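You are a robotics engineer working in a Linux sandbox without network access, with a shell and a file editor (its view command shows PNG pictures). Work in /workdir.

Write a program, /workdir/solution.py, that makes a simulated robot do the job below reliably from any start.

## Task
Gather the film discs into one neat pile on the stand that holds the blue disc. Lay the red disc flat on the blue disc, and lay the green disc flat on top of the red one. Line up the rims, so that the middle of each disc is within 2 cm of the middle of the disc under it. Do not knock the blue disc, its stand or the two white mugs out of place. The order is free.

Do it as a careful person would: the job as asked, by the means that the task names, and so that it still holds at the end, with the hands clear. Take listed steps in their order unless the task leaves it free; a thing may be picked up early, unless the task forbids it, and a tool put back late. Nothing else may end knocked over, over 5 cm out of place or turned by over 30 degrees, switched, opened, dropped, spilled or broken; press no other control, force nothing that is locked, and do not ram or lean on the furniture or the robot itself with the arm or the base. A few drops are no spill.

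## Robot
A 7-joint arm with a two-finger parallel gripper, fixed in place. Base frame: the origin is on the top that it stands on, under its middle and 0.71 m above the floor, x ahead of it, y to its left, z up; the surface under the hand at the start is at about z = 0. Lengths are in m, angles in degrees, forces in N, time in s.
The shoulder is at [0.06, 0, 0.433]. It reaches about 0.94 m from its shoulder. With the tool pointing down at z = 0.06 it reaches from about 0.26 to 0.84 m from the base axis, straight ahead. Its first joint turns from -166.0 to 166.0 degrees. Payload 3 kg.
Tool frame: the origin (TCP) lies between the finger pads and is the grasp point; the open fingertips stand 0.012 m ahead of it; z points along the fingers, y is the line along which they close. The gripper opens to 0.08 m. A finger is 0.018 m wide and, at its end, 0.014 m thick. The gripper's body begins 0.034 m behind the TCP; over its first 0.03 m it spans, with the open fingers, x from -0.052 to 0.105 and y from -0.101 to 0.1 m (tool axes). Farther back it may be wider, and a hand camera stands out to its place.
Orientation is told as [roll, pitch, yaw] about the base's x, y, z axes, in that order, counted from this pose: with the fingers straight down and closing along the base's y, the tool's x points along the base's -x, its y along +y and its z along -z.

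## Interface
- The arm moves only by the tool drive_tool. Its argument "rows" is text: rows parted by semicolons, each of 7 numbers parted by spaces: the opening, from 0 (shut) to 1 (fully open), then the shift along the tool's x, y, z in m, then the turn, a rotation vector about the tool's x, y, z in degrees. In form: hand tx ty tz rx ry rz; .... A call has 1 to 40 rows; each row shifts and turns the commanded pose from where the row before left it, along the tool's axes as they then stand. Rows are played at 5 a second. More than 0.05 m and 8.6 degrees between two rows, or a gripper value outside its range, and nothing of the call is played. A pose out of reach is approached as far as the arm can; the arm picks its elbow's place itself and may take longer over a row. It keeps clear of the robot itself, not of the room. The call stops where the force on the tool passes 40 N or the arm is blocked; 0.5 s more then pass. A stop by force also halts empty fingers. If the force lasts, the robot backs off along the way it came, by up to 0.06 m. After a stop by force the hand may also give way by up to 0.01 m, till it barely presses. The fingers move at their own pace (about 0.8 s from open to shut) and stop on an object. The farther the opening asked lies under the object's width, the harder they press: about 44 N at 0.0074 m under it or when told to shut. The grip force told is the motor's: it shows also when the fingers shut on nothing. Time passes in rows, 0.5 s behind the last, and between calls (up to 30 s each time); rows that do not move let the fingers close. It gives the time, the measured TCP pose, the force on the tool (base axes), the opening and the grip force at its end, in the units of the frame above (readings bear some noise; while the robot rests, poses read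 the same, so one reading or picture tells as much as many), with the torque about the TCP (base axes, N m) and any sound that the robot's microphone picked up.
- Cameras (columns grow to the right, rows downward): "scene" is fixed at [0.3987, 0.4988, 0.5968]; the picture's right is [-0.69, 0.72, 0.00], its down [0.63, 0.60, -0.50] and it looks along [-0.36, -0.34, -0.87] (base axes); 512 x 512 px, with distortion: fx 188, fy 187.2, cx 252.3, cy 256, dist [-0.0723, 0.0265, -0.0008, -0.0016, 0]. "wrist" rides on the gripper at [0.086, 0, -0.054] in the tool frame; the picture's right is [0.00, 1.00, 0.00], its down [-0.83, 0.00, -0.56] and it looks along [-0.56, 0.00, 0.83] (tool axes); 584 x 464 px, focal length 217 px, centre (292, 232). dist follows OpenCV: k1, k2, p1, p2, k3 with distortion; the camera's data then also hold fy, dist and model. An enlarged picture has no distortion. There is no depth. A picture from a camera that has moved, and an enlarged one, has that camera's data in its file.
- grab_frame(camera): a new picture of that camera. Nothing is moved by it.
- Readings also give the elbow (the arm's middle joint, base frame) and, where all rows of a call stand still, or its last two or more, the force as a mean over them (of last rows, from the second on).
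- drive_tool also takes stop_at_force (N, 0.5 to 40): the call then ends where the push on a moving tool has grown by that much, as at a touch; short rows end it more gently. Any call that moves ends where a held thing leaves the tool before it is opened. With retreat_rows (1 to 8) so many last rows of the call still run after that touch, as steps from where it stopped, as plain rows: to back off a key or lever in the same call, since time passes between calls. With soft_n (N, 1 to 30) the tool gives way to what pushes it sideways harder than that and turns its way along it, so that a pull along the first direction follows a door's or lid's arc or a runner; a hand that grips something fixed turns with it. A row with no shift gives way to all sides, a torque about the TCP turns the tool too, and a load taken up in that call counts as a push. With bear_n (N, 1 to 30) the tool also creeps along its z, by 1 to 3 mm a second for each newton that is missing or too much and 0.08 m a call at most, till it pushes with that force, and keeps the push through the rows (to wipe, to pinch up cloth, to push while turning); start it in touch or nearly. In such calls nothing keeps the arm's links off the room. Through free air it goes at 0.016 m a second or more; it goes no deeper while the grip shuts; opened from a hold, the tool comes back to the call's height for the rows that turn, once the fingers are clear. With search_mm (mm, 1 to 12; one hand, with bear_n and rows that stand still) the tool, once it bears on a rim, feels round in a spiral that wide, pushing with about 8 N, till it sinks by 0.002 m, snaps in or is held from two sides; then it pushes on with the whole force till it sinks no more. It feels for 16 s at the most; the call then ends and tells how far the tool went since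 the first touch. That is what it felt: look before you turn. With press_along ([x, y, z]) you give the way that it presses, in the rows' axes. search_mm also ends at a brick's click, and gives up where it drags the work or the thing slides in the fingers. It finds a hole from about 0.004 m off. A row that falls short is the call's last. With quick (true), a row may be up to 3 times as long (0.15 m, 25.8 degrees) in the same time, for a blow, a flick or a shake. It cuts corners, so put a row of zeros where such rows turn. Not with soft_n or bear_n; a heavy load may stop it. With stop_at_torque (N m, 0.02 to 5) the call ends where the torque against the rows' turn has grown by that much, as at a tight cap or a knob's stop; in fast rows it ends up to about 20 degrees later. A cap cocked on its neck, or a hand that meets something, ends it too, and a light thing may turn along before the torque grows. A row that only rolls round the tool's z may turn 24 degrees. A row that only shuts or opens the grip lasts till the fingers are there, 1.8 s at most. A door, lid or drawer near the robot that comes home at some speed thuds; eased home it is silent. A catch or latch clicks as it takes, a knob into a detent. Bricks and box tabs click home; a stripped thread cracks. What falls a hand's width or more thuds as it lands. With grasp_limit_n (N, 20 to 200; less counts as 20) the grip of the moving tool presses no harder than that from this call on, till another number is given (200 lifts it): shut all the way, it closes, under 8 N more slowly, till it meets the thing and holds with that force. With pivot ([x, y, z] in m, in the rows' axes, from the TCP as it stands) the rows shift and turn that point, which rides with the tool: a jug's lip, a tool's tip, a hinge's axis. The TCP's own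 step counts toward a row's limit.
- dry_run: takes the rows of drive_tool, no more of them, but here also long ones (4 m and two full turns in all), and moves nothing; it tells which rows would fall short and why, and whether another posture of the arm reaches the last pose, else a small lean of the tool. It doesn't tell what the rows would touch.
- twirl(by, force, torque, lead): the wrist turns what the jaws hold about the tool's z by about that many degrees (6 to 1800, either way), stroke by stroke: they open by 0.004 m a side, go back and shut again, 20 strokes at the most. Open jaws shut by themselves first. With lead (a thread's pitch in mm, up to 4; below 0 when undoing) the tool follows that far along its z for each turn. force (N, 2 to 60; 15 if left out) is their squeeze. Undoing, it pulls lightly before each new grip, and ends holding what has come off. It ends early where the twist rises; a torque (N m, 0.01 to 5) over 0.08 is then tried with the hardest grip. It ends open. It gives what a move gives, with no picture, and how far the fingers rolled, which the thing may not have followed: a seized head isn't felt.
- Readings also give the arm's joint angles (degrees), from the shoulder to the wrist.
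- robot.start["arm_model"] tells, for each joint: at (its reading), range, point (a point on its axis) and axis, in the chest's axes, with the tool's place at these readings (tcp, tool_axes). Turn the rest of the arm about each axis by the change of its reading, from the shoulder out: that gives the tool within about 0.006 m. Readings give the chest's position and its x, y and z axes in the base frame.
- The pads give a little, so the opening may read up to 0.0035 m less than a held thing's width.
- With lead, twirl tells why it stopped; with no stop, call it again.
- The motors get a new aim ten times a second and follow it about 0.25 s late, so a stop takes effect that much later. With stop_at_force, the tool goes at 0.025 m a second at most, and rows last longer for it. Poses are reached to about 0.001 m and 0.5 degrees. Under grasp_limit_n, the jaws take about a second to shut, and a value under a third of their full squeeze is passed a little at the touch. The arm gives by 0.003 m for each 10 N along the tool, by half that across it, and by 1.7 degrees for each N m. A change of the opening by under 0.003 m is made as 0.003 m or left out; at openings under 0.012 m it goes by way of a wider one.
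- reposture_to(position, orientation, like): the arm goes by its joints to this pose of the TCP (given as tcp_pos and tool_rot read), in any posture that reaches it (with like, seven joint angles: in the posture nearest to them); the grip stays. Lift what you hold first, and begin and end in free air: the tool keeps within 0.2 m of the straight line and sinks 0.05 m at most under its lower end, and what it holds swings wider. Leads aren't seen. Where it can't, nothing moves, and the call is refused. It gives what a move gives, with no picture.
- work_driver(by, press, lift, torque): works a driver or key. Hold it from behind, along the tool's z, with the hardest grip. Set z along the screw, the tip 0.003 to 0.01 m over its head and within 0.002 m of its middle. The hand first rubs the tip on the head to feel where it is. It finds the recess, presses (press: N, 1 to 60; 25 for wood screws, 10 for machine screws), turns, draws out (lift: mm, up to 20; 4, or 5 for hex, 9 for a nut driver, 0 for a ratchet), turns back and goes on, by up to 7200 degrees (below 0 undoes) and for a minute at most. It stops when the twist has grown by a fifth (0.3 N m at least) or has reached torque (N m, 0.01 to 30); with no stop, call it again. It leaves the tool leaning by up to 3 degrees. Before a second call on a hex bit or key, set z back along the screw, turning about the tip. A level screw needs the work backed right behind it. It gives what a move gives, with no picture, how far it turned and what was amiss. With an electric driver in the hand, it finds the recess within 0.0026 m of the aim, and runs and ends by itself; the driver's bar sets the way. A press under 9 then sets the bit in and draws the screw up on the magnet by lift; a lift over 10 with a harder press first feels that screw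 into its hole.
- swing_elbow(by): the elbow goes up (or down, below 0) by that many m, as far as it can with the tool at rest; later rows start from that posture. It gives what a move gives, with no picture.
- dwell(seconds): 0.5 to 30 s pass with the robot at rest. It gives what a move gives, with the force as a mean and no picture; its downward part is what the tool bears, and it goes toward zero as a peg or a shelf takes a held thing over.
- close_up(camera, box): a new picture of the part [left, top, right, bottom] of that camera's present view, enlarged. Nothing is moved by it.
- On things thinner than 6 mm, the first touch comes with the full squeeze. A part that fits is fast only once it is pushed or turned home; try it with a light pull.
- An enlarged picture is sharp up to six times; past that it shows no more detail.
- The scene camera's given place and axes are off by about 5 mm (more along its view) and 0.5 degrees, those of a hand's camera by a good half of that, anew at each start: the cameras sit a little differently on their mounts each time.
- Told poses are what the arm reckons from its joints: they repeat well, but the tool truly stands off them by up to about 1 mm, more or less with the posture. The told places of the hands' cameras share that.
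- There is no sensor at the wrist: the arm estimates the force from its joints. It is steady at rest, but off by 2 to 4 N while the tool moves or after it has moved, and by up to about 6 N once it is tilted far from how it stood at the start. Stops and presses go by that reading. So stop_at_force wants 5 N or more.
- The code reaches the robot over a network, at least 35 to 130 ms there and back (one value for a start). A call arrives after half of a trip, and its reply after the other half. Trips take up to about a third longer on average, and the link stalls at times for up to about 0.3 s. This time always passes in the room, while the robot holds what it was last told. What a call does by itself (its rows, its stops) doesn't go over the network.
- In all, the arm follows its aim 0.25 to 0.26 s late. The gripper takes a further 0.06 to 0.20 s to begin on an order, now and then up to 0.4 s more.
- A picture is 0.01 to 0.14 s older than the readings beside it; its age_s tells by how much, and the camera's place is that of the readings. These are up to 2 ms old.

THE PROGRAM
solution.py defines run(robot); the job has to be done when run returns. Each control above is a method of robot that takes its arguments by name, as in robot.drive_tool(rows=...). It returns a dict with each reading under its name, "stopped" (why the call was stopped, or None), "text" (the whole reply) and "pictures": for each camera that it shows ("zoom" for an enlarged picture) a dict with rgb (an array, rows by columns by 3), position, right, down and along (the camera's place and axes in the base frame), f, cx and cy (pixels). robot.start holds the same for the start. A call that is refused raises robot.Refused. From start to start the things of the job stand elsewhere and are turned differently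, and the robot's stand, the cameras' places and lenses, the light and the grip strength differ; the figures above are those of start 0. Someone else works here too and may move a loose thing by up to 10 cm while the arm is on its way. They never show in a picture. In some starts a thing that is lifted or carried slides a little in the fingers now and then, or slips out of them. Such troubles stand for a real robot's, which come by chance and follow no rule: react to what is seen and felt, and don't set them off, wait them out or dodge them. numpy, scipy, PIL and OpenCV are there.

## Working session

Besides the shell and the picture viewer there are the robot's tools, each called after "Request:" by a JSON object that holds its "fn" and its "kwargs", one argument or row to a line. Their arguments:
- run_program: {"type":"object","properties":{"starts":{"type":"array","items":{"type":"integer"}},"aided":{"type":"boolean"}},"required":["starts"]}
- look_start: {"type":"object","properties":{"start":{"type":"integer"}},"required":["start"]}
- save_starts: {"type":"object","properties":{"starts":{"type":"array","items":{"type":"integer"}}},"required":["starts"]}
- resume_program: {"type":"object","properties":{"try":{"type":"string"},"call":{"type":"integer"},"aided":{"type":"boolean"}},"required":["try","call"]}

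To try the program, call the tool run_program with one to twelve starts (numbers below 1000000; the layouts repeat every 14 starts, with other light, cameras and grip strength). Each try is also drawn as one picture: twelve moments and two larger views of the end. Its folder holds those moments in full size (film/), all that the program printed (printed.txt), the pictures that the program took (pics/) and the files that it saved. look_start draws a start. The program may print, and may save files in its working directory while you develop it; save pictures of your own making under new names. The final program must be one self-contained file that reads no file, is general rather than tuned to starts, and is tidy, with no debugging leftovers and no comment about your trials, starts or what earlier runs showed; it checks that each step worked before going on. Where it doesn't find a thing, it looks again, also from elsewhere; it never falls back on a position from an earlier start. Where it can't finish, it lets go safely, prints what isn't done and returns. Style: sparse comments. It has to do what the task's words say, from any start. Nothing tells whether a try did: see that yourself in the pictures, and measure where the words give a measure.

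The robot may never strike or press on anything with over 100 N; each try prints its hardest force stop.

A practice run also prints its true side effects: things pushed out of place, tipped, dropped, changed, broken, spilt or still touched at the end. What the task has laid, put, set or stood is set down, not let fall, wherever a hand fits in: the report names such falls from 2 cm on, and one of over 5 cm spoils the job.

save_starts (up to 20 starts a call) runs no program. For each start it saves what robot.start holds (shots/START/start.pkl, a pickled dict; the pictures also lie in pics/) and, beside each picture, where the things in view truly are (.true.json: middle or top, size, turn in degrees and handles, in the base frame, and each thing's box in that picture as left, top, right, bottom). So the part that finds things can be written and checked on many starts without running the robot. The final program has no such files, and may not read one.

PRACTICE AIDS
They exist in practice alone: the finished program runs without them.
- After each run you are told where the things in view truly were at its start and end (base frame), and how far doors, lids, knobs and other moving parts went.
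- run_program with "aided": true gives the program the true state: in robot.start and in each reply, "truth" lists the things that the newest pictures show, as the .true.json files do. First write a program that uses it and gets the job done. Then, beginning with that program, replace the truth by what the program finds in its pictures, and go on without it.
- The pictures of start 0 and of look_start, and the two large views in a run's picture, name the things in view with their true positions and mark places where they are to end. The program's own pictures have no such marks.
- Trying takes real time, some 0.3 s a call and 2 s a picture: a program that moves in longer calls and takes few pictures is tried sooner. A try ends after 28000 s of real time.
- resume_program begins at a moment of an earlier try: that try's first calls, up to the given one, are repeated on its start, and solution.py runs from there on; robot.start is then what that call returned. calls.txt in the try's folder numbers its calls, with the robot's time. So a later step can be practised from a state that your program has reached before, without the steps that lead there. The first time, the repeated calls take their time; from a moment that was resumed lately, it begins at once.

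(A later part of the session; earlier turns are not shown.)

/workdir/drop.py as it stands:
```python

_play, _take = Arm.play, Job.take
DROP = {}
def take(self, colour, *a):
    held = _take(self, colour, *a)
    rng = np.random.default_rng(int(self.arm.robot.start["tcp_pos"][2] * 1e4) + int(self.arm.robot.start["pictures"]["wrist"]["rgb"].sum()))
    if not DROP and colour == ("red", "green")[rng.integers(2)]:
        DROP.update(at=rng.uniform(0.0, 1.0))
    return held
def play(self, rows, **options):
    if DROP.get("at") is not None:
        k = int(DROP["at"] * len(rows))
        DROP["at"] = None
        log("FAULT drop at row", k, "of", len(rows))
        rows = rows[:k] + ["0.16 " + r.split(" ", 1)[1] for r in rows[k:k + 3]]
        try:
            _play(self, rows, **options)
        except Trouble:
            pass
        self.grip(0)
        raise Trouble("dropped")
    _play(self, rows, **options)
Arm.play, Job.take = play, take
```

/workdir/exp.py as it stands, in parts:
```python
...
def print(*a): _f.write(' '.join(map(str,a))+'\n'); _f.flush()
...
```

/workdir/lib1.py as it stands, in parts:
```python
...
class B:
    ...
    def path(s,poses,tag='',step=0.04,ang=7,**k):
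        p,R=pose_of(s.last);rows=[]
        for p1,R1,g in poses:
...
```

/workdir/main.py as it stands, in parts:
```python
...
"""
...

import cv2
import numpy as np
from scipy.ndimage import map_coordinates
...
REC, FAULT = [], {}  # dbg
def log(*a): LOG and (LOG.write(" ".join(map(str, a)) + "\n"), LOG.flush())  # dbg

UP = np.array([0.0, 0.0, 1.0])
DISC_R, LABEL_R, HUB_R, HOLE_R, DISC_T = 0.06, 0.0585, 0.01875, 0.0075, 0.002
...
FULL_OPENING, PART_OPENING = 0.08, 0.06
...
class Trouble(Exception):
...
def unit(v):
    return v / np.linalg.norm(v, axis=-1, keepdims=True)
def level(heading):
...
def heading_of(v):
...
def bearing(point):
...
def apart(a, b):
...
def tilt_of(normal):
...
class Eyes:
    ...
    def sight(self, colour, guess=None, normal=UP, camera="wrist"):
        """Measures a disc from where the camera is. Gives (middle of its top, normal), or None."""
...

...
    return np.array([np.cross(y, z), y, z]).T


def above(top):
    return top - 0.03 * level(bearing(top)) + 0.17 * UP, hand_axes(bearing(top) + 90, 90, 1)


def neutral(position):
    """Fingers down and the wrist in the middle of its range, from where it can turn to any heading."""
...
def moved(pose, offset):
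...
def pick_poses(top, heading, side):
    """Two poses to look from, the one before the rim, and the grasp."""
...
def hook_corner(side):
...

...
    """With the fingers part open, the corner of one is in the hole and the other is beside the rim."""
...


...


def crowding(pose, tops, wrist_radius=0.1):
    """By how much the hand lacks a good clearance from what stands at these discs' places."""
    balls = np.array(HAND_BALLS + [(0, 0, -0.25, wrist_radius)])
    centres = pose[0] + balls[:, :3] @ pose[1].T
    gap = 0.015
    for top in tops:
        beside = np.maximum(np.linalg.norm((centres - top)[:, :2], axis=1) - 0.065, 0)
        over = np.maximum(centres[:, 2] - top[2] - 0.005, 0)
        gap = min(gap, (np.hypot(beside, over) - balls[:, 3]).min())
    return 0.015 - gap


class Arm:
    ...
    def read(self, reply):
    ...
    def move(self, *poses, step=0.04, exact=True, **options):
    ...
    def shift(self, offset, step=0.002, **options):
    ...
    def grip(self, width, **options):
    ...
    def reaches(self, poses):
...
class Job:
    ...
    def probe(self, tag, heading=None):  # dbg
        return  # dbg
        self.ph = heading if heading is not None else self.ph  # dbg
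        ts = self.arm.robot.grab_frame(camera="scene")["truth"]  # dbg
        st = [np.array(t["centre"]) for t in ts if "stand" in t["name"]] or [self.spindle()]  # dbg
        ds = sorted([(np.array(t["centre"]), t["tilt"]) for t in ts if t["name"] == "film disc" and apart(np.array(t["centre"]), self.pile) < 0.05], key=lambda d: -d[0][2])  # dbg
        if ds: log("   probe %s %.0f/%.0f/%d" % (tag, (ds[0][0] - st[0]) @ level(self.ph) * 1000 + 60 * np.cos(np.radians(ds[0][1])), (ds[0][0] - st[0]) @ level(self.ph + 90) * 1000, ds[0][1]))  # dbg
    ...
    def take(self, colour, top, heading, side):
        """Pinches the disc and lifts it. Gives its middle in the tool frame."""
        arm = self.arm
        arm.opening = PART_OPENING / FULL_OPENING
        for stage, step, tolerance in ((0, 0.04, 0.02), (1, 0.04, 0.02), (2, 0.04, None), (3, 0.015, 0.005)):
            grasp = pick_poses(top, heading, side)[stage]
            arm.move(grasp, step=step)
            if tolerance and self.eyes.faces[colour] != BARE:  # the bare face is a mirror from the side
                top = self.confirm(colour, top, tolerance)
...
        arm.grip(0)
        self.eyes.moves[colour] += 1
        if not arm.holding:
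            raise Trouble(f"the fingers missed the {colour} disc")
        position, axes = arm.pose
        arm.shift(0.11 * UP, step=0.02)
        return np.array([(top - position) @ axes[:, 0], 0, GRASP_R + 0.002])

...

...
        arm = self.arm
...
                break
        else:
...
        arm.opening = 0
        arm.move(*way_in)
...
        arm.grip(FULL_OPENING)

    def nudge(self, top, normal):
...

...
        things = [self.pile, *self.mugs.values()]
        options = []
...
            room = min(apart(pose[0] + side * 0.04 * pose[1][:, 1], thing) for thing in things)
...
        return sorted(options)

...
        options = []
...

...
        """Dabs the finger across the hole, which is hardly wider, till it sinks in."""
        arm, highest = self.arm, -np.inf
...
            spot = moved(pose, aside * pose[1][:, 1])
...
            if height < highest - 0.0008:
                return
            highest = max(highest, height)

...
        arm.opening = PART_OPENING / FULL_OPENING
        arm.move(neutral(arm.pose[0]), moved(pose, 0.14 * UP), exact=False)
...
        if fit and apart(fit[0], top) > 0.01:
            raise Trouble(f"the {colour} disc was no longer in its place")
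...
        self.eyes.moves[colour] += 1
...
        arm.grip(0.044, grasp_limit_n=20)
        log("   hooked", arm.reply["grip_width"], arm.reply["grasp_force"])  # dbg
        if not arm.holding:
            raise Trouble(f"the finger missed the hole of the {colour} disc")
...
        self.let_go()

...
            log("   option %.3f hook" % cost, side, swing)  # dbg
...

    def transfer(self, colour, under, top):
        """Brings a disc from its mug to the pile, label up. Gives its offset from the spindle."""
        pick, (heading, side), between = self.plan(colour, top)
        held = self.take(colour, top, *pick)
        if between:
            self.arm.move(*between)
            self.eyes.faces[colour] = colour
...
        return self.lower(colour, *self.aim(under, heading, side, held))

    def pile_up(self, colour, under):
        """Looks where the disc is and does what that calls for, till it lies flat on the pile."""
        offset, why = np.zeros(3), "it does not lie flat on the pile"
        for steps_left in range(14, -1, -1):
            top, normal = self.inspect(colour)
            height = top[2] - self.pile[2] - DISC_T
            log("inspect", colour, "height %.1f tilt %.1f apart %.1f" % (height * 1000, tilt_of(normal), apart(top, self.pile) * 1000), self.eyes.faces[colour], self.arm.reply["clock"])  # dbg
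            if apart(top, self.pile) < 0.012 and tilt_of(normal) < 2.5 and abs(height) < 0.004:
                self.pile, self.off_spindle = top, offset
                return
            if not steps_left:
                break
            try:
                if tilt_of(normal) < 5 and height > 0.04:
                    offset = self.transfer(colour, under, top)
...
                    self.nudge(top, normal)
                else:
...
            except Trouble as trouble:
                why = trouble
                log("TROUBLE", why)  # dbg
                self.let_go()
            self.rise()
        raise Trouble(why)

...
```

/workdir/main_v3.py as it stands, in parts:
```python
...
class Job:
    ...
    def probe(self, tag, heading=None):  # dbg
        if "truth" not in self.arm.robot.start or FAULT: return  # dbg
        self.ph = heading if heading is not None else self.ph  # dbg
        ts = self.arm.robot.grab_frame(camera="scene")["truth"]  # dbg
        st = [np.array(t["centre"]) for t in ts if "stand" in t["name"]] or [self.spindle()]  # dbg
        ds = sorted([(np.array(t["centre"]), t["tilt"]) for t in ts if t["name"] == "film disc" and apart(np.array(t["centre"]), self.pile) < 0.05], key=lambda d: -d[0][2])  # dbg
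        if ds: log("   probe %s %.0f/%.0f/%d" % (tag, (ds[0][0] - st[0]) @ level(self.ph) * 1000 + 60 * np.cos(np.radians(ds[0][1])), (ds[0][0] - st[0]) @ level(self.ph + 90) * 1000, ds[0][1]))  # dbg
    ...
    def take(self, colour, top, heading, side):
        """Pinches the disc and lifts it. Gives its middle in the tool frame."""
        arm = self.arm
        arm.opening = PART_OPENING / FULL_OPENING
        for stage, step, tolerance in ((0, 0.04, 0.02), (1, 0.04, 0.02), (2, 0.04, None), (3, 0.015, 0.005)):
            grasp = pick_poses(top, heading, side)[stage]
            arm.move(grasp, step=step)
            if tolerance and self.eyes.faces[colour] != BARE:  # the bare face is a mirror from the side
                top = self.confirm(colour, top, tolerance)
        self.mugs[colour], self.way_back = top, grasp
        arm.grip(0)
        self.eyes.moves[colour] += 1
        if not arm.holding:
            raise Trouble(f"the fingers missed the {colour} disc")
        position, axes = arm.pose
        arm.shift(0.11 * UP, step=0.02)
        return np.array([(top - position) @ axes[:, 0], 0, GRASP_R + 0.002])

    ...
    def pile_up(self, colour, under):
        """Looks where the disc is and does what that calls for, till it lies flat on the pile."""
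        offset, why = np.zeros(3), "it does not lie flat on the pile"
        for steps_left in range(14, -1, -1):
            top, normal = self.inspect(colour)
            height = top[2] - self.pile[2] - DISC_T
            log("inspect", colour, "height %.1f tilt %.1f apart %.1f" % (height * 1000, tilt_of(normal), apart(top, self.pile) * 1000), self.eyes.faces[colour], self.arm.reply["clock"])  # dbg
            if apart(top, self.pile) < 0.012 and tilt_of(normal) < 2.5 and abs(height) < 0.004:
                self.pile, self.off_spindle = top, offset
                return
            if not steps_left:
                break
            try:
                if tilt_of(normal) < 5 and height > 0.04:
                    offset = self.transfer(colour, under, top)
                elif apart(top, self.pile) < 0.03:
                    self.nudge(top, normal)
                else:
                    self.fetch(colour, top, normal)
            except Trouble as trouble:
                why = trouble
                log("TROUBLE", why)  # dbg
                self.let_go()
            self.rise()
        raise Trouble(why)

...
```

```bash
cd /workdir && cp main.py main_v3.py && python - <<'E'
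s=open('main.py').read()
s=s.replace("import cv2\n","from contextlib import suppress\n\nimport cv2\n",1)
a=s.index('    def nudge('); b=s.index('    def feel_for_hole(')
s=s[:a]+'''    def push(self, top, ways, distance, height):
        """Pushes a disc by its rim, the first of these ways that is in reach."""
        arm = self.arm
        for way, lean in product(ways, (0, 12, 24, 34)):
            touch = push_pose(top, way, lean, height)
            start, end = moved(touch, -0.008 * way), moved(touch, distance * way)
            way_in = [neutral(arm.pose[0]), moved(start, 0.12 * UP), moved(start, 0.02 * UP)]
            if arm.reaches([moved(pose, 0.015 * level(bearing(top))) for pose in way_in + [start, end]]):
                break
        else:
            raise Trouble("the disc has fallen out of reach")
        log("   nudge lean %.0f" % lean, "way %.0f" % (heading_of(way) - bearing(top)), "%.0f" % (distance * 1000))  # dbg
        arm.opening = 0
        arm.move(*way_in)
        with suppress(Trouble):
            arm.move(start, step=0.005, stop_at_force=12)
            arm.move(end, step=min(distance / 8, 0.005), stop_at_force=12)
        back = moved(arm.pose, 0.003 * UP - 0.008 * way)
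        arm.move(back, moved(back, 0.14 * UP), exact=False)
        arm.grip(FULL_OPENING)

    def nudge(self, top, normal):
        """Pushes a disc that rests on the spindle's tip, so that it drops over the spindle."""
        spindle = self.spindle()
        way = unit((spindle - top - 0.02 * normal) * [1, 1, 0])
        self.push(top, [way], max(apart(top, spindle), 0.005), spindle[2] - 0.007)

    def hook_options(self, top):
        """(cost, swing, side) of the ways to hook a disc at this place, the best first."""
        things = [self.pile, *self.mugs.values()]
        options = []
        for side, swing in product((-1, 1), range(0, -91, -30)):
            pose = hook_pose(top, swing, side)
            room = min(apart(pose[0] + side * 0.04 * pose[1][:, 1], thing) for thing in things)
            options.append((crowding(pose, things, 0.155) + max(0.1 - room, 0) + 0.00005 * abs(swing + 25), swing, side))
        return sorted(options)

    def make_room(self, top, normal):
        """Pushes a fallen disc towards open table."""
        options = []
        for way in map(level, range(0, 360, 15)):
            end, hand = top + 0.09 * way, push_pose(top, way, 0, 0)
            gaps = [apart(top + share * way, thing) - min(0.13, apart(top, thing))
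                    for share in (0.02, 0.05, 0.09) for thing in (self.pile, *self.mugs.values())]
            crowded = max(crowding(moved(hand, share * way), self.mugs.values()) for share in (0, 0.09))
            if min(gaps) > -0.001 and apart(hand[0], self.pile) > 0.09 and crowded < 0.01:
                cost = self.hook_options(end)[0][0] + 0.1 * max(0.18 - apart(end, self.pile), 0)
                options.append((cost + 0.15 * abs(np.hypot(*end[:2]) - 0.55), heading_of(way)))
        lowest = top[2] - DISC_T - DISC_R * np.hypot(*normal[:2])
        self.push(top, [level(heading) for _, heading in sorted(options)], 0.09, lowest + 0.0005)

'''+s[b:]
a=s.index('    def feel_for_hole('); b=s.index('    def transfer(')
s=s[:a]+'''    def feel_for_hole(self, pose, side):
        """Dabs the finger across the hole, which is hardly wider, till it sinks in."""
        arm, highest = self.arm, -np.inf
        for aside in (0.003, 0, -0.0007, 0.0007, -0.0014, 0.0014, -0.0021, 0.0021, 0):
            spot = moved(pose, aside * pose[1][:, 1])
            arm.move(moved(spot, 0.008 * UP), step=0.005, exact=False)
            arm.move(moved(spot, -0.0015 * UP), step=0.002, exact=False)
            height = (arm.pose[0] + arm.pose[1] @ hook_corner(side))[2]
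            log("   depth %.1f:%.1f/%.0f" % ((arm.pose[0] + arm.pose[1] @ hook_corner(side) - pose[0] - pose[1] @ hook_corner(side)) @ pose[1][:, 1] * 1000, height * 1000, arm.reply["force"][2]))  # dbg
            if height < highest - 0.0008:
                return
            highest = max(highest, height)

    def fetch(self, colour, top, swing, side):
        """Lifts a disc off the table by its hole and rim and sets it back on its mug."""
        arm, pose = self.arm, hook_pose(top, swing, side)
        arm.opening = PART_OPENING / FULL_OPENING
        arm.move(neutral(arm.pose[0]), moved(pose, 0.14 * UP), exact=False)
        arm.move(moved(pose, 0.04 * UP), step=0.02)
        fit = self.eyes.sight(colour, top)  # the fingers may hide too much of it
        if fit and apart(fit[0], top) > 0.01:
            raise Trouble(f"the {colour} disc was no longer in its place")
        pose = hook_pose(fit[0] if fit else top, swing, side)
        self.eyes.moves[colour] += 1
        arm.move(moved(pose, 0.008 * UP), step=0.005, stop_at_force=10)
        self.feel_for_hole(pose, side)
        self.way_back = hook_pose(self.mugs[colour], -25, side), 0.025
        arm.grip(0.044, grasp_limit_n=20)
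        log("   hooked", arm.reply["grip_width"], arm.reply["grasp_force"])  # dbg
        if not arm.holding:
            raise Trouble(f"the finger missed the hole of the {colour} disc")
        arm.shift(0.02 * UP, step=0.004, exact=False)
        self.let_go()

    def recover(self, colour, top, normal):
        """Fetches a fallen disc if it lies flat with room around it; if not, makes room."""
        for cost, swing, side in self.hook_options(top):
            pose = hook_pose(top, swing, side)
            way_in = [neutral(self.arm.pose[0]), moved(pose, 0.14 * UP), pose]
            log("   option %.3f hook" % cost, side, swing)  # dbg
            if cost < 0.008 and tilt_of(normal) < 3 and self.arm.reaches(
                    [moved(pose, 0.02 * level(bearing(top))) for pose in way_in]):
                return self.fetch(colour, top, swing, side)
        self.make_room(top, normal)

    def let_go(self):
        """Sets a disc that is held back on its mug, opens the hand and backs off."""
        arm = self.arm
        if arm.holding:
            pose, clearance = self.way_back
            over = moved(pose, clearance * UP)
            with suppress(Trouble):
                arm.move(moved(arm.pose, max(over[0][2] - arm.pose[0][2], 0) * UP), over, step=0.015, exact=False)
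        if arm.holding:
            with suppress(Trouble):
                arm.move(moved(pose, 0.001 * UP), step=0.005, stop_at_force=10)
        if arm.opening * FULL_OPENING < PART_OPENING:
            arm.grip(PART_OPENING, grasp_limit_n=200)
        if arm.pose[0][2] < 0.16:
            arm.shift(-0.03 * arm.pose[1][:, 2], step=0.01, exact=False)

'''+s[b:]
s=s.replace("from contextlib import suppress\n","from contextlib import suppress\nfrom itertools import product\n")
s=s.replace("self.mugs[colour], self.way_back = top, grasp","self.mugs[colour], self.way_back = top, (grasp, 0.11)")
s=s.replace("self.way_back = pick_poses(top, 2 * bearing(top) - pick[0], side)[-1]","self.way_back = pick_poses(top, 2 * bearing(top) - pick[0], side)[-1], 0.11")
s=s.replace('''                elif apart(top, self.pile) < 0.03:
                    self.nudge(top, normal)
                else:
                    self.fetch(colour, top, normal)''','''                elif apart(top, self.pile) < 0.055:
                    self.nudge(top, normal)
                else:
                    self.recover(colour, top, normal)''')
a=s.index('def hook_pose('); b=s.index('def crowding(')
s=s[:a]+'''def hook_pose(top, swing, side):
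    """With the fingers part open, the corner of one is in the hole and the other is beside the rim."""
    axes = leaning_axes(bearing(top) + swing, 45)
    return top - DISC_T * UP - axes @ hook_corner(side), axes


def push_pose(top, way, lean, height):
    """The shut fingers touch a disc's rim from behind and reach down to that height."""
    ahead, left = level(bearing(top)), level(bearing(top) + 90)
    axes = leaning_axes(bearing(top), lean)
    corner = 0.0095 * np.clip(4 * way @ ahead, -1, 1) * ahead + 0.013 * np.clip(4 * way @ left, -1, 1) * left
    tip = np.r_[top[:2], height + 0.009 * np.sin(np.radians(lean))] - DISC_R * way - corner
    return tip - 0.012 * axes[:, 2], axes


'''+s[b:]
s=s.replace('''def above(top):''','''def leaning_axes(heading, lean):
    """Fingers down, their tips swung towards the heading, and the camera ahead of them."""
    z, y = np.sin(np.radians(lean)) * level(heading) - np.cos(np.radians(lean)) * UP, level(heading - 90)
    return np.array([np.cross(y, z), y, z]).T


def above(top):''')
s=s.replace('''        if "truth" not in self.arm.robot.start or FAULT: return  # dbg''','''        return  # dbg''')
open('main.py','w').write(s)
E
python - <<'E'
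import sys; sys.path.insert(0,'/workdir')
import os; os.chdir('/workdir')
import main, main_v3, numpy as np
np.set_printoptions(precision=4)
t=np.array([.4,.4,.002])
print(main.hook_pose(t,-30,1), main_v3.hook_pose(t,main.UP,-30,1), main.above(t)[1], main.leaning_axes(main.bearing(t),0), sep='\n')
E
```

```text
(array([0.4103, 0.3649, 0.0148]), array([[ 0.666 ,  0.336 ,  0.666 ],
       [ 0.2376, -0.9418,  0.2376],
       [ 0.7071,  0.    , -0.7071]]))
(array([0.4103, 0.3649, 0.0148]), array([[ 0.666 ,  0.336 ,  0.666 ],
       [ 0.2376, -0.9418,  0.2376],
       [ 0.7071,  0.    , -0.7071]]))
[[-0.6476 -0.7619 -0.    ]
 [-0.7619  0.6476  0.    ]
 [ 0.      0.     -1.    ]]
[[ 0.6476  0.7619  0.    ]
 [ 0.7619 -0.6476  0.    ]
 [ 0.      0.     -1.    ]]
```

```bash
cd /workdir && cat main.py drop.py > solution.py
```

```text
(no output)
```

Request:
{"fn": "run_program", "kwargs": {
  "starts": [0,1,2,3,5,6,10,12],
  "aided": true
}}

```text
start 0: the program ran to its end; ended at 159 s after 149 calls; force stops 0; side effects: disc tipped; disc was dropped, not set down; picture: runs/040_start0/film.png
truly, at the start (base frame, m): film disc middle [0.039, 0.535, 0.096], turned -45.0 degrees; film disc middle [0.438, 0.552, 0.023], turned -45.0 degrees; film disc middle [0.516, 0.262, 0.096], turned -45.0 degrees; mug middle [0.052, 0.547, 0.048], turned 45.0 degrees
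truly, at the end (base frame, m): film disc middle [0.439, 0.552, 0.024], turned -72.0 degrees; film disc middle [0.438, 0.552, 0.023], turned -46.0 degrees; film disc middle [0.491, 0.402, 0.001], turned -116.0 degrees; mug middle [0.529, 0.274, 0.048], turned 45.0 degrees; first disc stand middle [0.438, 0.552, 0.017], turned -45.0 degrees
Not done: the green disc on the red one (the disc has fallen out of reach).

start 1: the program ran to its end; ended at 173 s after 175 calls; force stops 0; side effects: none; picture: runs/040_start1/film.png
truly, at the start (base frame, m): film disc middle [0.038, 0.74, 0.096], turned -45.0 degrees; film disc middle [0.438, 0.552, 0.023], turned -45.0 degrees; film disc middle [0.516, 0.262, 0.096], turned -45.0 degrees; first disc stand middle [0.438, 0.552, 0.017], turned -45.0 degrees; mug middle [0.529, 0.274, 0.048], turned 45.0 degrees; mug middle [0.051, 0.752, 0.048], turned 45.0 degrees
truly, at the end (base frame, m): film disc middle [0.44, 0.552, 0.024], turned -107.0 degrees; film disc middle [0.44, 0.551, 0.023], turned -11.0 degrees; film disc middle [0.441, 0.551, 0.026], turned -18.0 degrees; first disc stand middle [0.439, 0.552, 0.017], turned -46.0 degrees; mug middle [0.529, 0.274, 0.048], turned 45.0 degrees
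The red and the green disc lie flat on the blue one.

start 2: the program ran to its end; ended at 126 s after 136 calls; force stops 0; side effects: disc was dropped, not set down; film disc was let fall 20 cm into its place; picture: runs/040_start2/film.png
truly, at the start (base frame, m): film disc middle [0.06, 0.626, 0.096], turned -45.0 degrees; film disc middle [0.438, 0.622, 0.023], turned -45.0 degrees; film disc middle [0.516, 0.332, 0.096], turned -45.0 degrees; mug middle [0.073, 0.638, 0.048], turned 45.0 degrees
truly, at the end (base frame, m): film disc middle [0.439, 0.623, 0.024], turned -67.0 degrees; film disc middle [0.439, 0.622, 0.023], turned -45.0 degrees; film disc middle [0.641, 0.29, 0.001], turned -36.0 degrees; mug middle [0.529, 0.345, 0.048], turned 45.0 degrees
Not done: the green disc on the red one (the disc has fallen out of reach).

start 3: the program ran to its end; ended at 157 s after 155 calls; force stops 0; side effects: none; picture: runs/040_start3/film.png
truly, at the start (base frame, m): film disc middle [0.206, 0.643, 0.096], turned -45.0 degrees; film disc middle [0.438, 0.622, 0.023], turned -45.0 degrees; film disc middle [0.516, 0.332, 0.096], turned -45.0 degrees; mug middle [0.529, 0.345, 0.048], turned 45.0 degrees; first disc stand middle [0.438, 0.622, 0.017], turned -45.0 degrees; mug middle [0.218, 0.655, 0.048], turned 45.0 degrees
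truly, at the end (base frame, m): film disc middle [0.437, 0.622, 0.024], turned -47.0 degrees; film disc middle [0.439, 0.623, 0.023], turned -47.0 degrees; film disc middle [0.437, 0.622, 0.026], turned -44.0 degrees; first disc stand middle [0.438, 0.622, 0.017], turned -45.0 degrees; mug middle [0.218, 0.655, 0.048], turned 45.0 degrees; mug middle [0.529, 0.345, 0.048], turned 44.0 degrees
The red and the green disc lie flat on the blue one.

start 5: the program ran to its end; ended at 215 s after 190 calls; force stops 0; side effects: none; picture: runs/040_start5/film.png
truly, at the start (base frame, m): film disc middle [0.061, 0.485, 0.096], turned -45.0 degrees; film disc middle [0.474, 0.516, 0.023], turned -45.0 degrees; film disc middle [0.551, 0.226, 0.096], turned -45.0 degrees; mug middle [0.073, 0.498, 0.048], turned 45.0 degrees
truly, at the end (base frame, m): film disc middle [0.473, 0.517, 0.024], turned -86.0 degrees; film disc middle [0.473, 0.517, 0.023], turned -50.0 degrees; film disc middle [0.473, 0.515, 0.026], turned -98.0 degrees; first disc stand middle [0.474, 0.516, 0.017], turned -45.0 degrees; mug middle [0.564, 0.239, 0.048], turned 45.0 degrees; mug middle [0.073, 0.498, 0.048], turned 45.0 degrees
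The red and the green disc lie flat on the blue one.

start 6: the program ran to its end; ended at 209 s after 173 calls; force stops 0; side effects: disc was dropped, not set down; picture: runs/040_start6/film.png
truly, at the start (base frame, m): film disc middle [0.269, 0.579, 0.096], turned -45.0 degrees; film disc middle [0.509, 0.552, 0.023], turned -45.0 degrees; film disc middle [0.587, 0.262, 0.096], turned -45.0 degrees; mug middle [0.282, 0.592, 0.048], turned 45.0 degrees
truly, at the end (base frame, m): film disc middle [0.509, 0.554, 0.024], turned -47.0 degrees; film disc middle [0.509, 0.552, 0.023], turned -45.0 degrees; film disc middle [0.61, 0.384, 0.001], turned -28.0 degrees; mug middle [0.599, 0.275, 0.048], turned 45.0 degrees; first disc stand middle [0.509, 0.552, 0.017], turned -45.0 degrees; mug middle [0.282, 0.592, 0.048], turned 45.0 degrees
Not done: the green disc on the red one (the disc has fallen out of reach).

start 10: the program ran to its end; ended at 226 s after 211 calls; force stops 0; side effects: none; picture: runs/040_start10/film.png
truly, at the start (base frame, m): film disc middle [0.036, 0.812, 0.096], turned -45.0 degrees; film disc middle [0.474, 0.587, 0.023], turned -45.0 degrees; film disc middle [0.551, 0.297, 0.096], turned -45.0 degrees; mug middle [0.564, 0.31, 0.048], turned 45.0 degrees; first disc stand middle [0.474, 0.587, 0.017], turned -45.0 degrees
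truly, at the end (base frame, m): film disc middle [0.473, 0.587, 0.024], turned -71.0 degrees; film disc middle [0.473, 0.586, 0.023], turned -23.0 degrees; film disc middle [0.473, 0.587, 0.026], turned -20.0 degrees; first disc stand middle [0.473, 0.587, 0.017], turned -45.0 degrees; mug middle [0.564, 0.31, 0.048], turned 45.0 degrees
The red and the green disc lie flat on the blue one.

start 12: the program ran to its end; ended at 88 s after 88 calls; force stops 0; side effects: disc was dropped, not set down; film disc was let fall 16 cm into its place; picture: runs/040_start12/film.png
truly, at the start (base frame, m): film disc middle [0.123, 0.726, 0.096], turned -45.0 degrees; film disc middle [0.509, 0.552, 0.023], turned -45.0 degrees; film disc middle [0.587, 0.262, 0.096], turned -45.0 degrees; mug middle [0.135, 0.738, 0.048], turned 45.0 degrees
truly, at the end (base frame, m): film disc middle [0.22, 0.713, 0.001], turned -95.0 degrees; film disc middle [0.509, 0.552, 0.023], turned -45.0 degrees; film disc middle [0.587, 0.262, 0.096], turned -45.0 degrees; mug middle [0.135, 0.738, 0.048], turned 45.0 degrees; first disc stand middle [0.509, 0.552, 0.017], turned -45.0 degrees
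Not done: the red disc on the blue one and the green disc on the red one (the disc has fallen out of reach).
```

```bash
cd /workdir && python sm.py 040 | sed 's/ d[-0-9.]*:/ /g' | cut -c1-400 | head -c 8000
```

```text
040_start0 
   opt 0.004 -1 -45 -35 [] s7.2/-0.8/15.8 s-0.8/0.5/10.4 => 0.6 0.0 1.7 
   opt 0.004 -1 -45 -35 [] FAULT drop at row 3 of 7 !! clock: 61.8 | tcp_pos: [0.4069, 0.4987, 0.2145] | heard: thud TROUBLE dropped -gw -gw B B => -27.4 0.4 188.3 
   opt 0.082 hook 1 0 nudge lean 0 way -204 90 !! clock: 88.0 | tcp_pos: [0.5654, 0.4073, 0.0137] | stopped in row 20: the force on the tool changed by as much as was asked; the B B => -27.9 0.5 158.2 
   opt 0.092 hook 1 -30 TROUBLE the disc has fallen out of reach B => -27.9 0.6 158.1 
   opt 0.092 hook 1 -30 TROUBLE the disc has fallen out of reach B => -27.8 0.6 157.8 
   opt 0.091 hook 1 -30 TROUBLE the disc has fallen out of reach B => -27.5 0.5 158.0 
   opt 0.091 hook 1 -30 TROUBLE the disc has fallen out of reach B => -27.8 0.5 158.1 
   opt 0.092 hook 1 -30 TROUBLE the disc has fallen out of reach B => -27.6 0.5 158.1 
   opt 0.092 hook 1 -30 TROUBLE the disc has fallen out of reach B => -27.4 0.4 158.2 
   opt 0.092 hook 1 -30 TROUBLE the disc has fallen out of reach B => -27.8 0.6 158.2 
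   opt 0.092 hook 1 -30 TROUBLE the disc has fallen out of reach B => -27.6 0.6 157.9 
   opt 0.091 hook 1 -30 TROUBLE the disc has fallen out of reach B => -27.9 0.5 158.0 
   opt 0.091 hook 1 -30 TROUBLE the disc has fallen out of reach B => -27.5 0.6 157.9 
   opt 0.091 hook 1 -30 TROUBLE the disc has fallen out of reach B => -27.7 0.5 158.1 
   opt 0.092 hook 1 -30 TROUBLE the disc has fallen out of reach B => -27.6 0.6 158.2
040_start1 
   opt 0.001 -1 -45 -45 [] FAULT drop at row 8 of 11 TROUBLE dropped -rw -rw -bw -rs B B => -11.5 16.7 82.2 
   opt 0.113 hook 1 0 nudge lean 0 way -183 90 B B => -24.5 2.8 120.4 
   opt 0.000 hook -1 -30 B 4.0/7 4.3/9 2.1/3 hooked 0.049 18.2 -bw -rw -bw -rs B B 
   opt 0.001 1 45 -45 [] s6.7/-0.5/16.8 s-0.0/-0.5/10.9 => 0.2 0.1 0.2 
   opt 0.001 -1 -45 -45 [] s6.7/0.2/16.4 s0.1/0.3/10.8 => 0.8 0.2 1.6
040_start2 
   opt 0.004 -1 -45 -35 [] s6.7/-0.7/16.1 s-1.1/0.5/10.9 => 0.1 0.2 0.8 
   opt 0.004 -1 -45 -35 [] FAULT drop at row 0 of 7 TROUBLE dropped => -25.2 0.1 387.8 
   opt 0.083 hook 1 -90 TROUBLE the disc has fallen out of reach => -25.6 0.1 388.0 
   opt 0.084 hook 1 -90 TROUBLE the disc has fallen out of reach => -25.5 0.1 387.9 
   opt 0.084 hook 1 -90 TROUBLE the disc has fallen out of reach => -25.4 0.1 387.9 
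   opt 0.084 hook 1 -90 TROUBLE the disc has fallen out of reach => -25.1 0.2 388.0 
   opt 0.083 hook 1 -90 TROUBLE the disc has fallen out of reach => -25.3 0.1 388.0 
   opt 0.083 hook 1 -90 TROUBLE the disc has fallen out of reach => -25.4 0.0 388.1 
   opt 0.084 hook 1 -90 TROUBLE the disc has fallen out of reach => -25.2 0.1 388.1 
   opt 0.083 hook 1 -90 TROUBLE the disc has fallen out of reach => -25.3 0.0 388.1 
   opt 0.083 hook 1 -90 TROUBLE the disc has fallen out of reach => -25.3 0.1 388.0 
   opt 0.083 hook 1 -90 TROUBLE the disc has fallen out of reach => -25.5 0.1 387.9 
   opt 0.084 hook 1 -90 TROUBLE the disc has fallen out of reach => -25.2 0.0 388.0 
   opt 0.083 hook 1 -90 TROUBLE the disc has fallen out of reach => -25.3 0.1 387.9 
   opt 0.084 hook 1 -90 TROUBLE the disc has fallen out of reach => -25.1 0.0 387.9
040_start3 
   opt 0.007 -1 -45 -25 [] s5.9/-1.5/16.3 s-0.3/-0.6/11.3 => 0.2 0.1 1.2 
   opt 0.007 -1 -45 -25 [] FAULT drop at row 0 of 7 TROUBLE dropped -gw -gw B B => -26.9 0.5 157.0 
   opt 0.000 hook -1 -30 B 0.7/7 0.2/6 -0.0/6 -0.1/6 hooked 0.0485 20.1 B B 
   opt 0.007 1 45 -25 [] s7.9/-1.6/16.8 s-0.4/-1.0/11.6 => -0.3 0.1 1.1
040_start5 
   opt 0.008 -1 -65 -35 [] s5.7/-1.5/16.3 s0.9/-0.1/12.1 => 0.3 0.1 0.9 
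   opt 0.007 -1 -45 -35 [] FAULT drop at row 4 of 7 TROUBLE dropped -gw -gw B B => -12.3 15.0 98.5 
   opt 0.087 hook -1 0 nudge lean 0 way -178 90 !! clock: 90.9 | tcp_pos: [0.5362, 0.4455, 0.0128] | stopped in row 15: the force on the tool changed by as much as was asked; the B B => -12.9 14.1 108.2 
   opt 0.081 hook -1 -60 nudge lean 0 way -194 90 !! clock: 115.6 | tcp_pos: [0.4995, 0.4091, 0.0127] | stopped in row 15: the force on the tool changed by as much as was asked; th B B => -26.8 0.2 144.4 
   opt 0.000 hook 1 -30 B 1.7/9 1.6/8 1.4/9 1.4/8 0.5/7 hooked 0.0486 16.4 B B 
   opt 0.007 1 45 -35 [] s6.5/-1.5/16.5 s0.2/-0.8/11.2 => 0.9 0.1 0.5
040_start6 
   opt 0.007 -1 -45 -25 [] s5.6/-2.0/15.9 s0.2/-0.6/11.2 => 0.4 0.0 0.8 
   opt 0.007 -1 -45 -25 [] FAULT drop at row 6 of 7 !! clock: 58.0 | tcp_pos: [0.4678, 0.5306, 0.2118] | heard: thud TROUBLE dropped => -25.7 0.1 130.9 
   opt 0.067 hook -1 0 nudge lean 0 way -190 90 => -25.9 0.2 133.7 
   opt 0.069 hook -1 -60 nudge lean 0 way -41 90 !! clock: 104.7 | tcp_pos: [0.5521, 0.4269, 0.0128] | stopped in row 19: the force on the tool changed by as much as was asked; th => -25.5 0.0 174.7 
   opt 0.079 hook 1 0 nudge lean 0 way -82 90 => -25.6 0.0 260.4 
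   opt 0.081 hook 1 0 nudge lean 12 way 135 90 => -25.7 0.0 195.7 
   opt 0.104 hook 1 -30 TROUBLE the disc has fallen out of reach => -25.5 0.0 195.7 
   opt 0.104 hook 1 -30 TROUBLE the disc has fallen out of reach => -25.5 0.1 195.7 
   opt 0.104 hook 1 -30 TROUBLE the disc has fallen out of reach => -25.4 0.1 195.5 
   opt 0.104 hook 1 -30 TROUBLE the disc has fallen out of reach => -25.4 0.1 195.8 
   opt 0.104 hook 1 -30 TROUBLE the disc has fallen out of reach => -25.5 0.0 195.8 
   opt 0.104 hook 1 -30 TROUBLE the disc has fallen out of reach => -25.6 0.0 195.7 
   opt 0.104 hook 1 -30 TROUBLE the disc has fallen out of reach => -25.6 0.1 195.9 
   opt 0.104 hook 1 -30 TROUBLE the disc has fallen out of reach => -25.6 0.0 196.0 
   opt 0.104 hook 1 -30 TROUBLE the disc has fallen out of reach => -25.7 0.0 195.8
040_start10 
   opt 0.001 -1 -45 -45 [174] FAULT drop at row 10 of 12 !! clock: 20.2 | tcp_pos: [0.4283, 0.579, 0.2081] | heard: thud TROUBLE dropped -rw -rw -bw => -7.6 15.5 82.6 
   opt 0.047 hook 1 0 nudge lean 0 way -165 90 => -22.7 0.1 146.3 
   opt 0.000 hook -1 -30 1.5/7 0.3/6 hooked 0.0487 16.9 !! clock: 74.4 | tcp_pos: [0.3388, 0.5269, 0.0341] | stopped in row 5: the held thing left the tool; the commanded pose is now the TROUBLE the arm was stopped (stopped in row 5: the held thin => -23.1 0.1 144.5 
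   opt 0.000 hook -1 -30 1.3/8 0.3/7 hooked 0.0487 17.5 !! clock: 100.8 | tcp_pos: [0.3376, 0.5324, 0.0337] | stopped in row 6: the held thing left the tool; the commanded pose is now th TROUBLE the arm was stopped (stopped in row 6: the held thin => -23.1 0.0 143.2 
   opt 0.000 hook -1 -30 1.4/7 0.5/2 hooked 0.0484 16.9 -rw -rw -bw 
   opt 0.002 -1 -55 -45 [174] s5.2/0.3/17.0 s-0.2/-0.5/11.6 => 0.4 0.0 0.2 
   opt 0.001 -1 -45 -45 [] s5.7/0.5/16.8 s-0.7/0.5/11.7 => 0.9 0.2 0.8
040_start12 
   opt 0.001 -1 -45 -45 [] FAULT drop at row 1 of 11 !! clock: 20.9 | tcp_pos: [0.2225, 0.6406, 0.2162] | heard: thud TROUBLE dropped => -24.1 0.3 329.8 
   opt 0.137 hook -1 0 TROUBLE the disc has fallen out of reach => -24.2 0.4 329.9 
   opt 0.137 hook -1 0 TROUBLE the disc has fallen out of reach => -24.2 0.4 330.0 
   opt 0.138 hook -1 0 TROUBLE the disc has fallen out of reach => -24.2 0.3 330.0 
   opt 0.137 hook -1 0 TROUBLE the disc has fallen out of reach => -24.0 0.3 329.6 
   opt 0.137 hook -1 0 TROUBLE the disc has fallen out of reach => -24.2 0.3 329.8 
   opt 0.137 hook -1 0 TROUBLE the disc has fallen out of reach => -24.2 0.2 329.9 
   opt 0.137 hook -1 0 TROUBLE the disc has fallen out of reach => -24.4 0.2 329.7 
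   opt 0.137 hook -1 0 TROUBLE the disc has fallen out of reach => -24.2 0.2 329.7 
   opt 0.137 hook -1 0 TROUBLE the disc has fallen out of reach => -24.3 0.2 329.7 
   opt 0.137 hook -1 0 TROUBLE the disc has fallen out of reach => -24.2 0.2 329.6 
   opt 0.137 hook -1 0 TROUBLE the disc has fallen out of reach => -24.1 0.1 330.1 
   opt 0.138 hook -1 0 TROUBLE the disc has fallen out of reach => -24.0 0.2 329.6 
   opt 0.137 hook -1 0 TROUBLE the disc has fallen out of reach => -24.0 0.2 329.8
```

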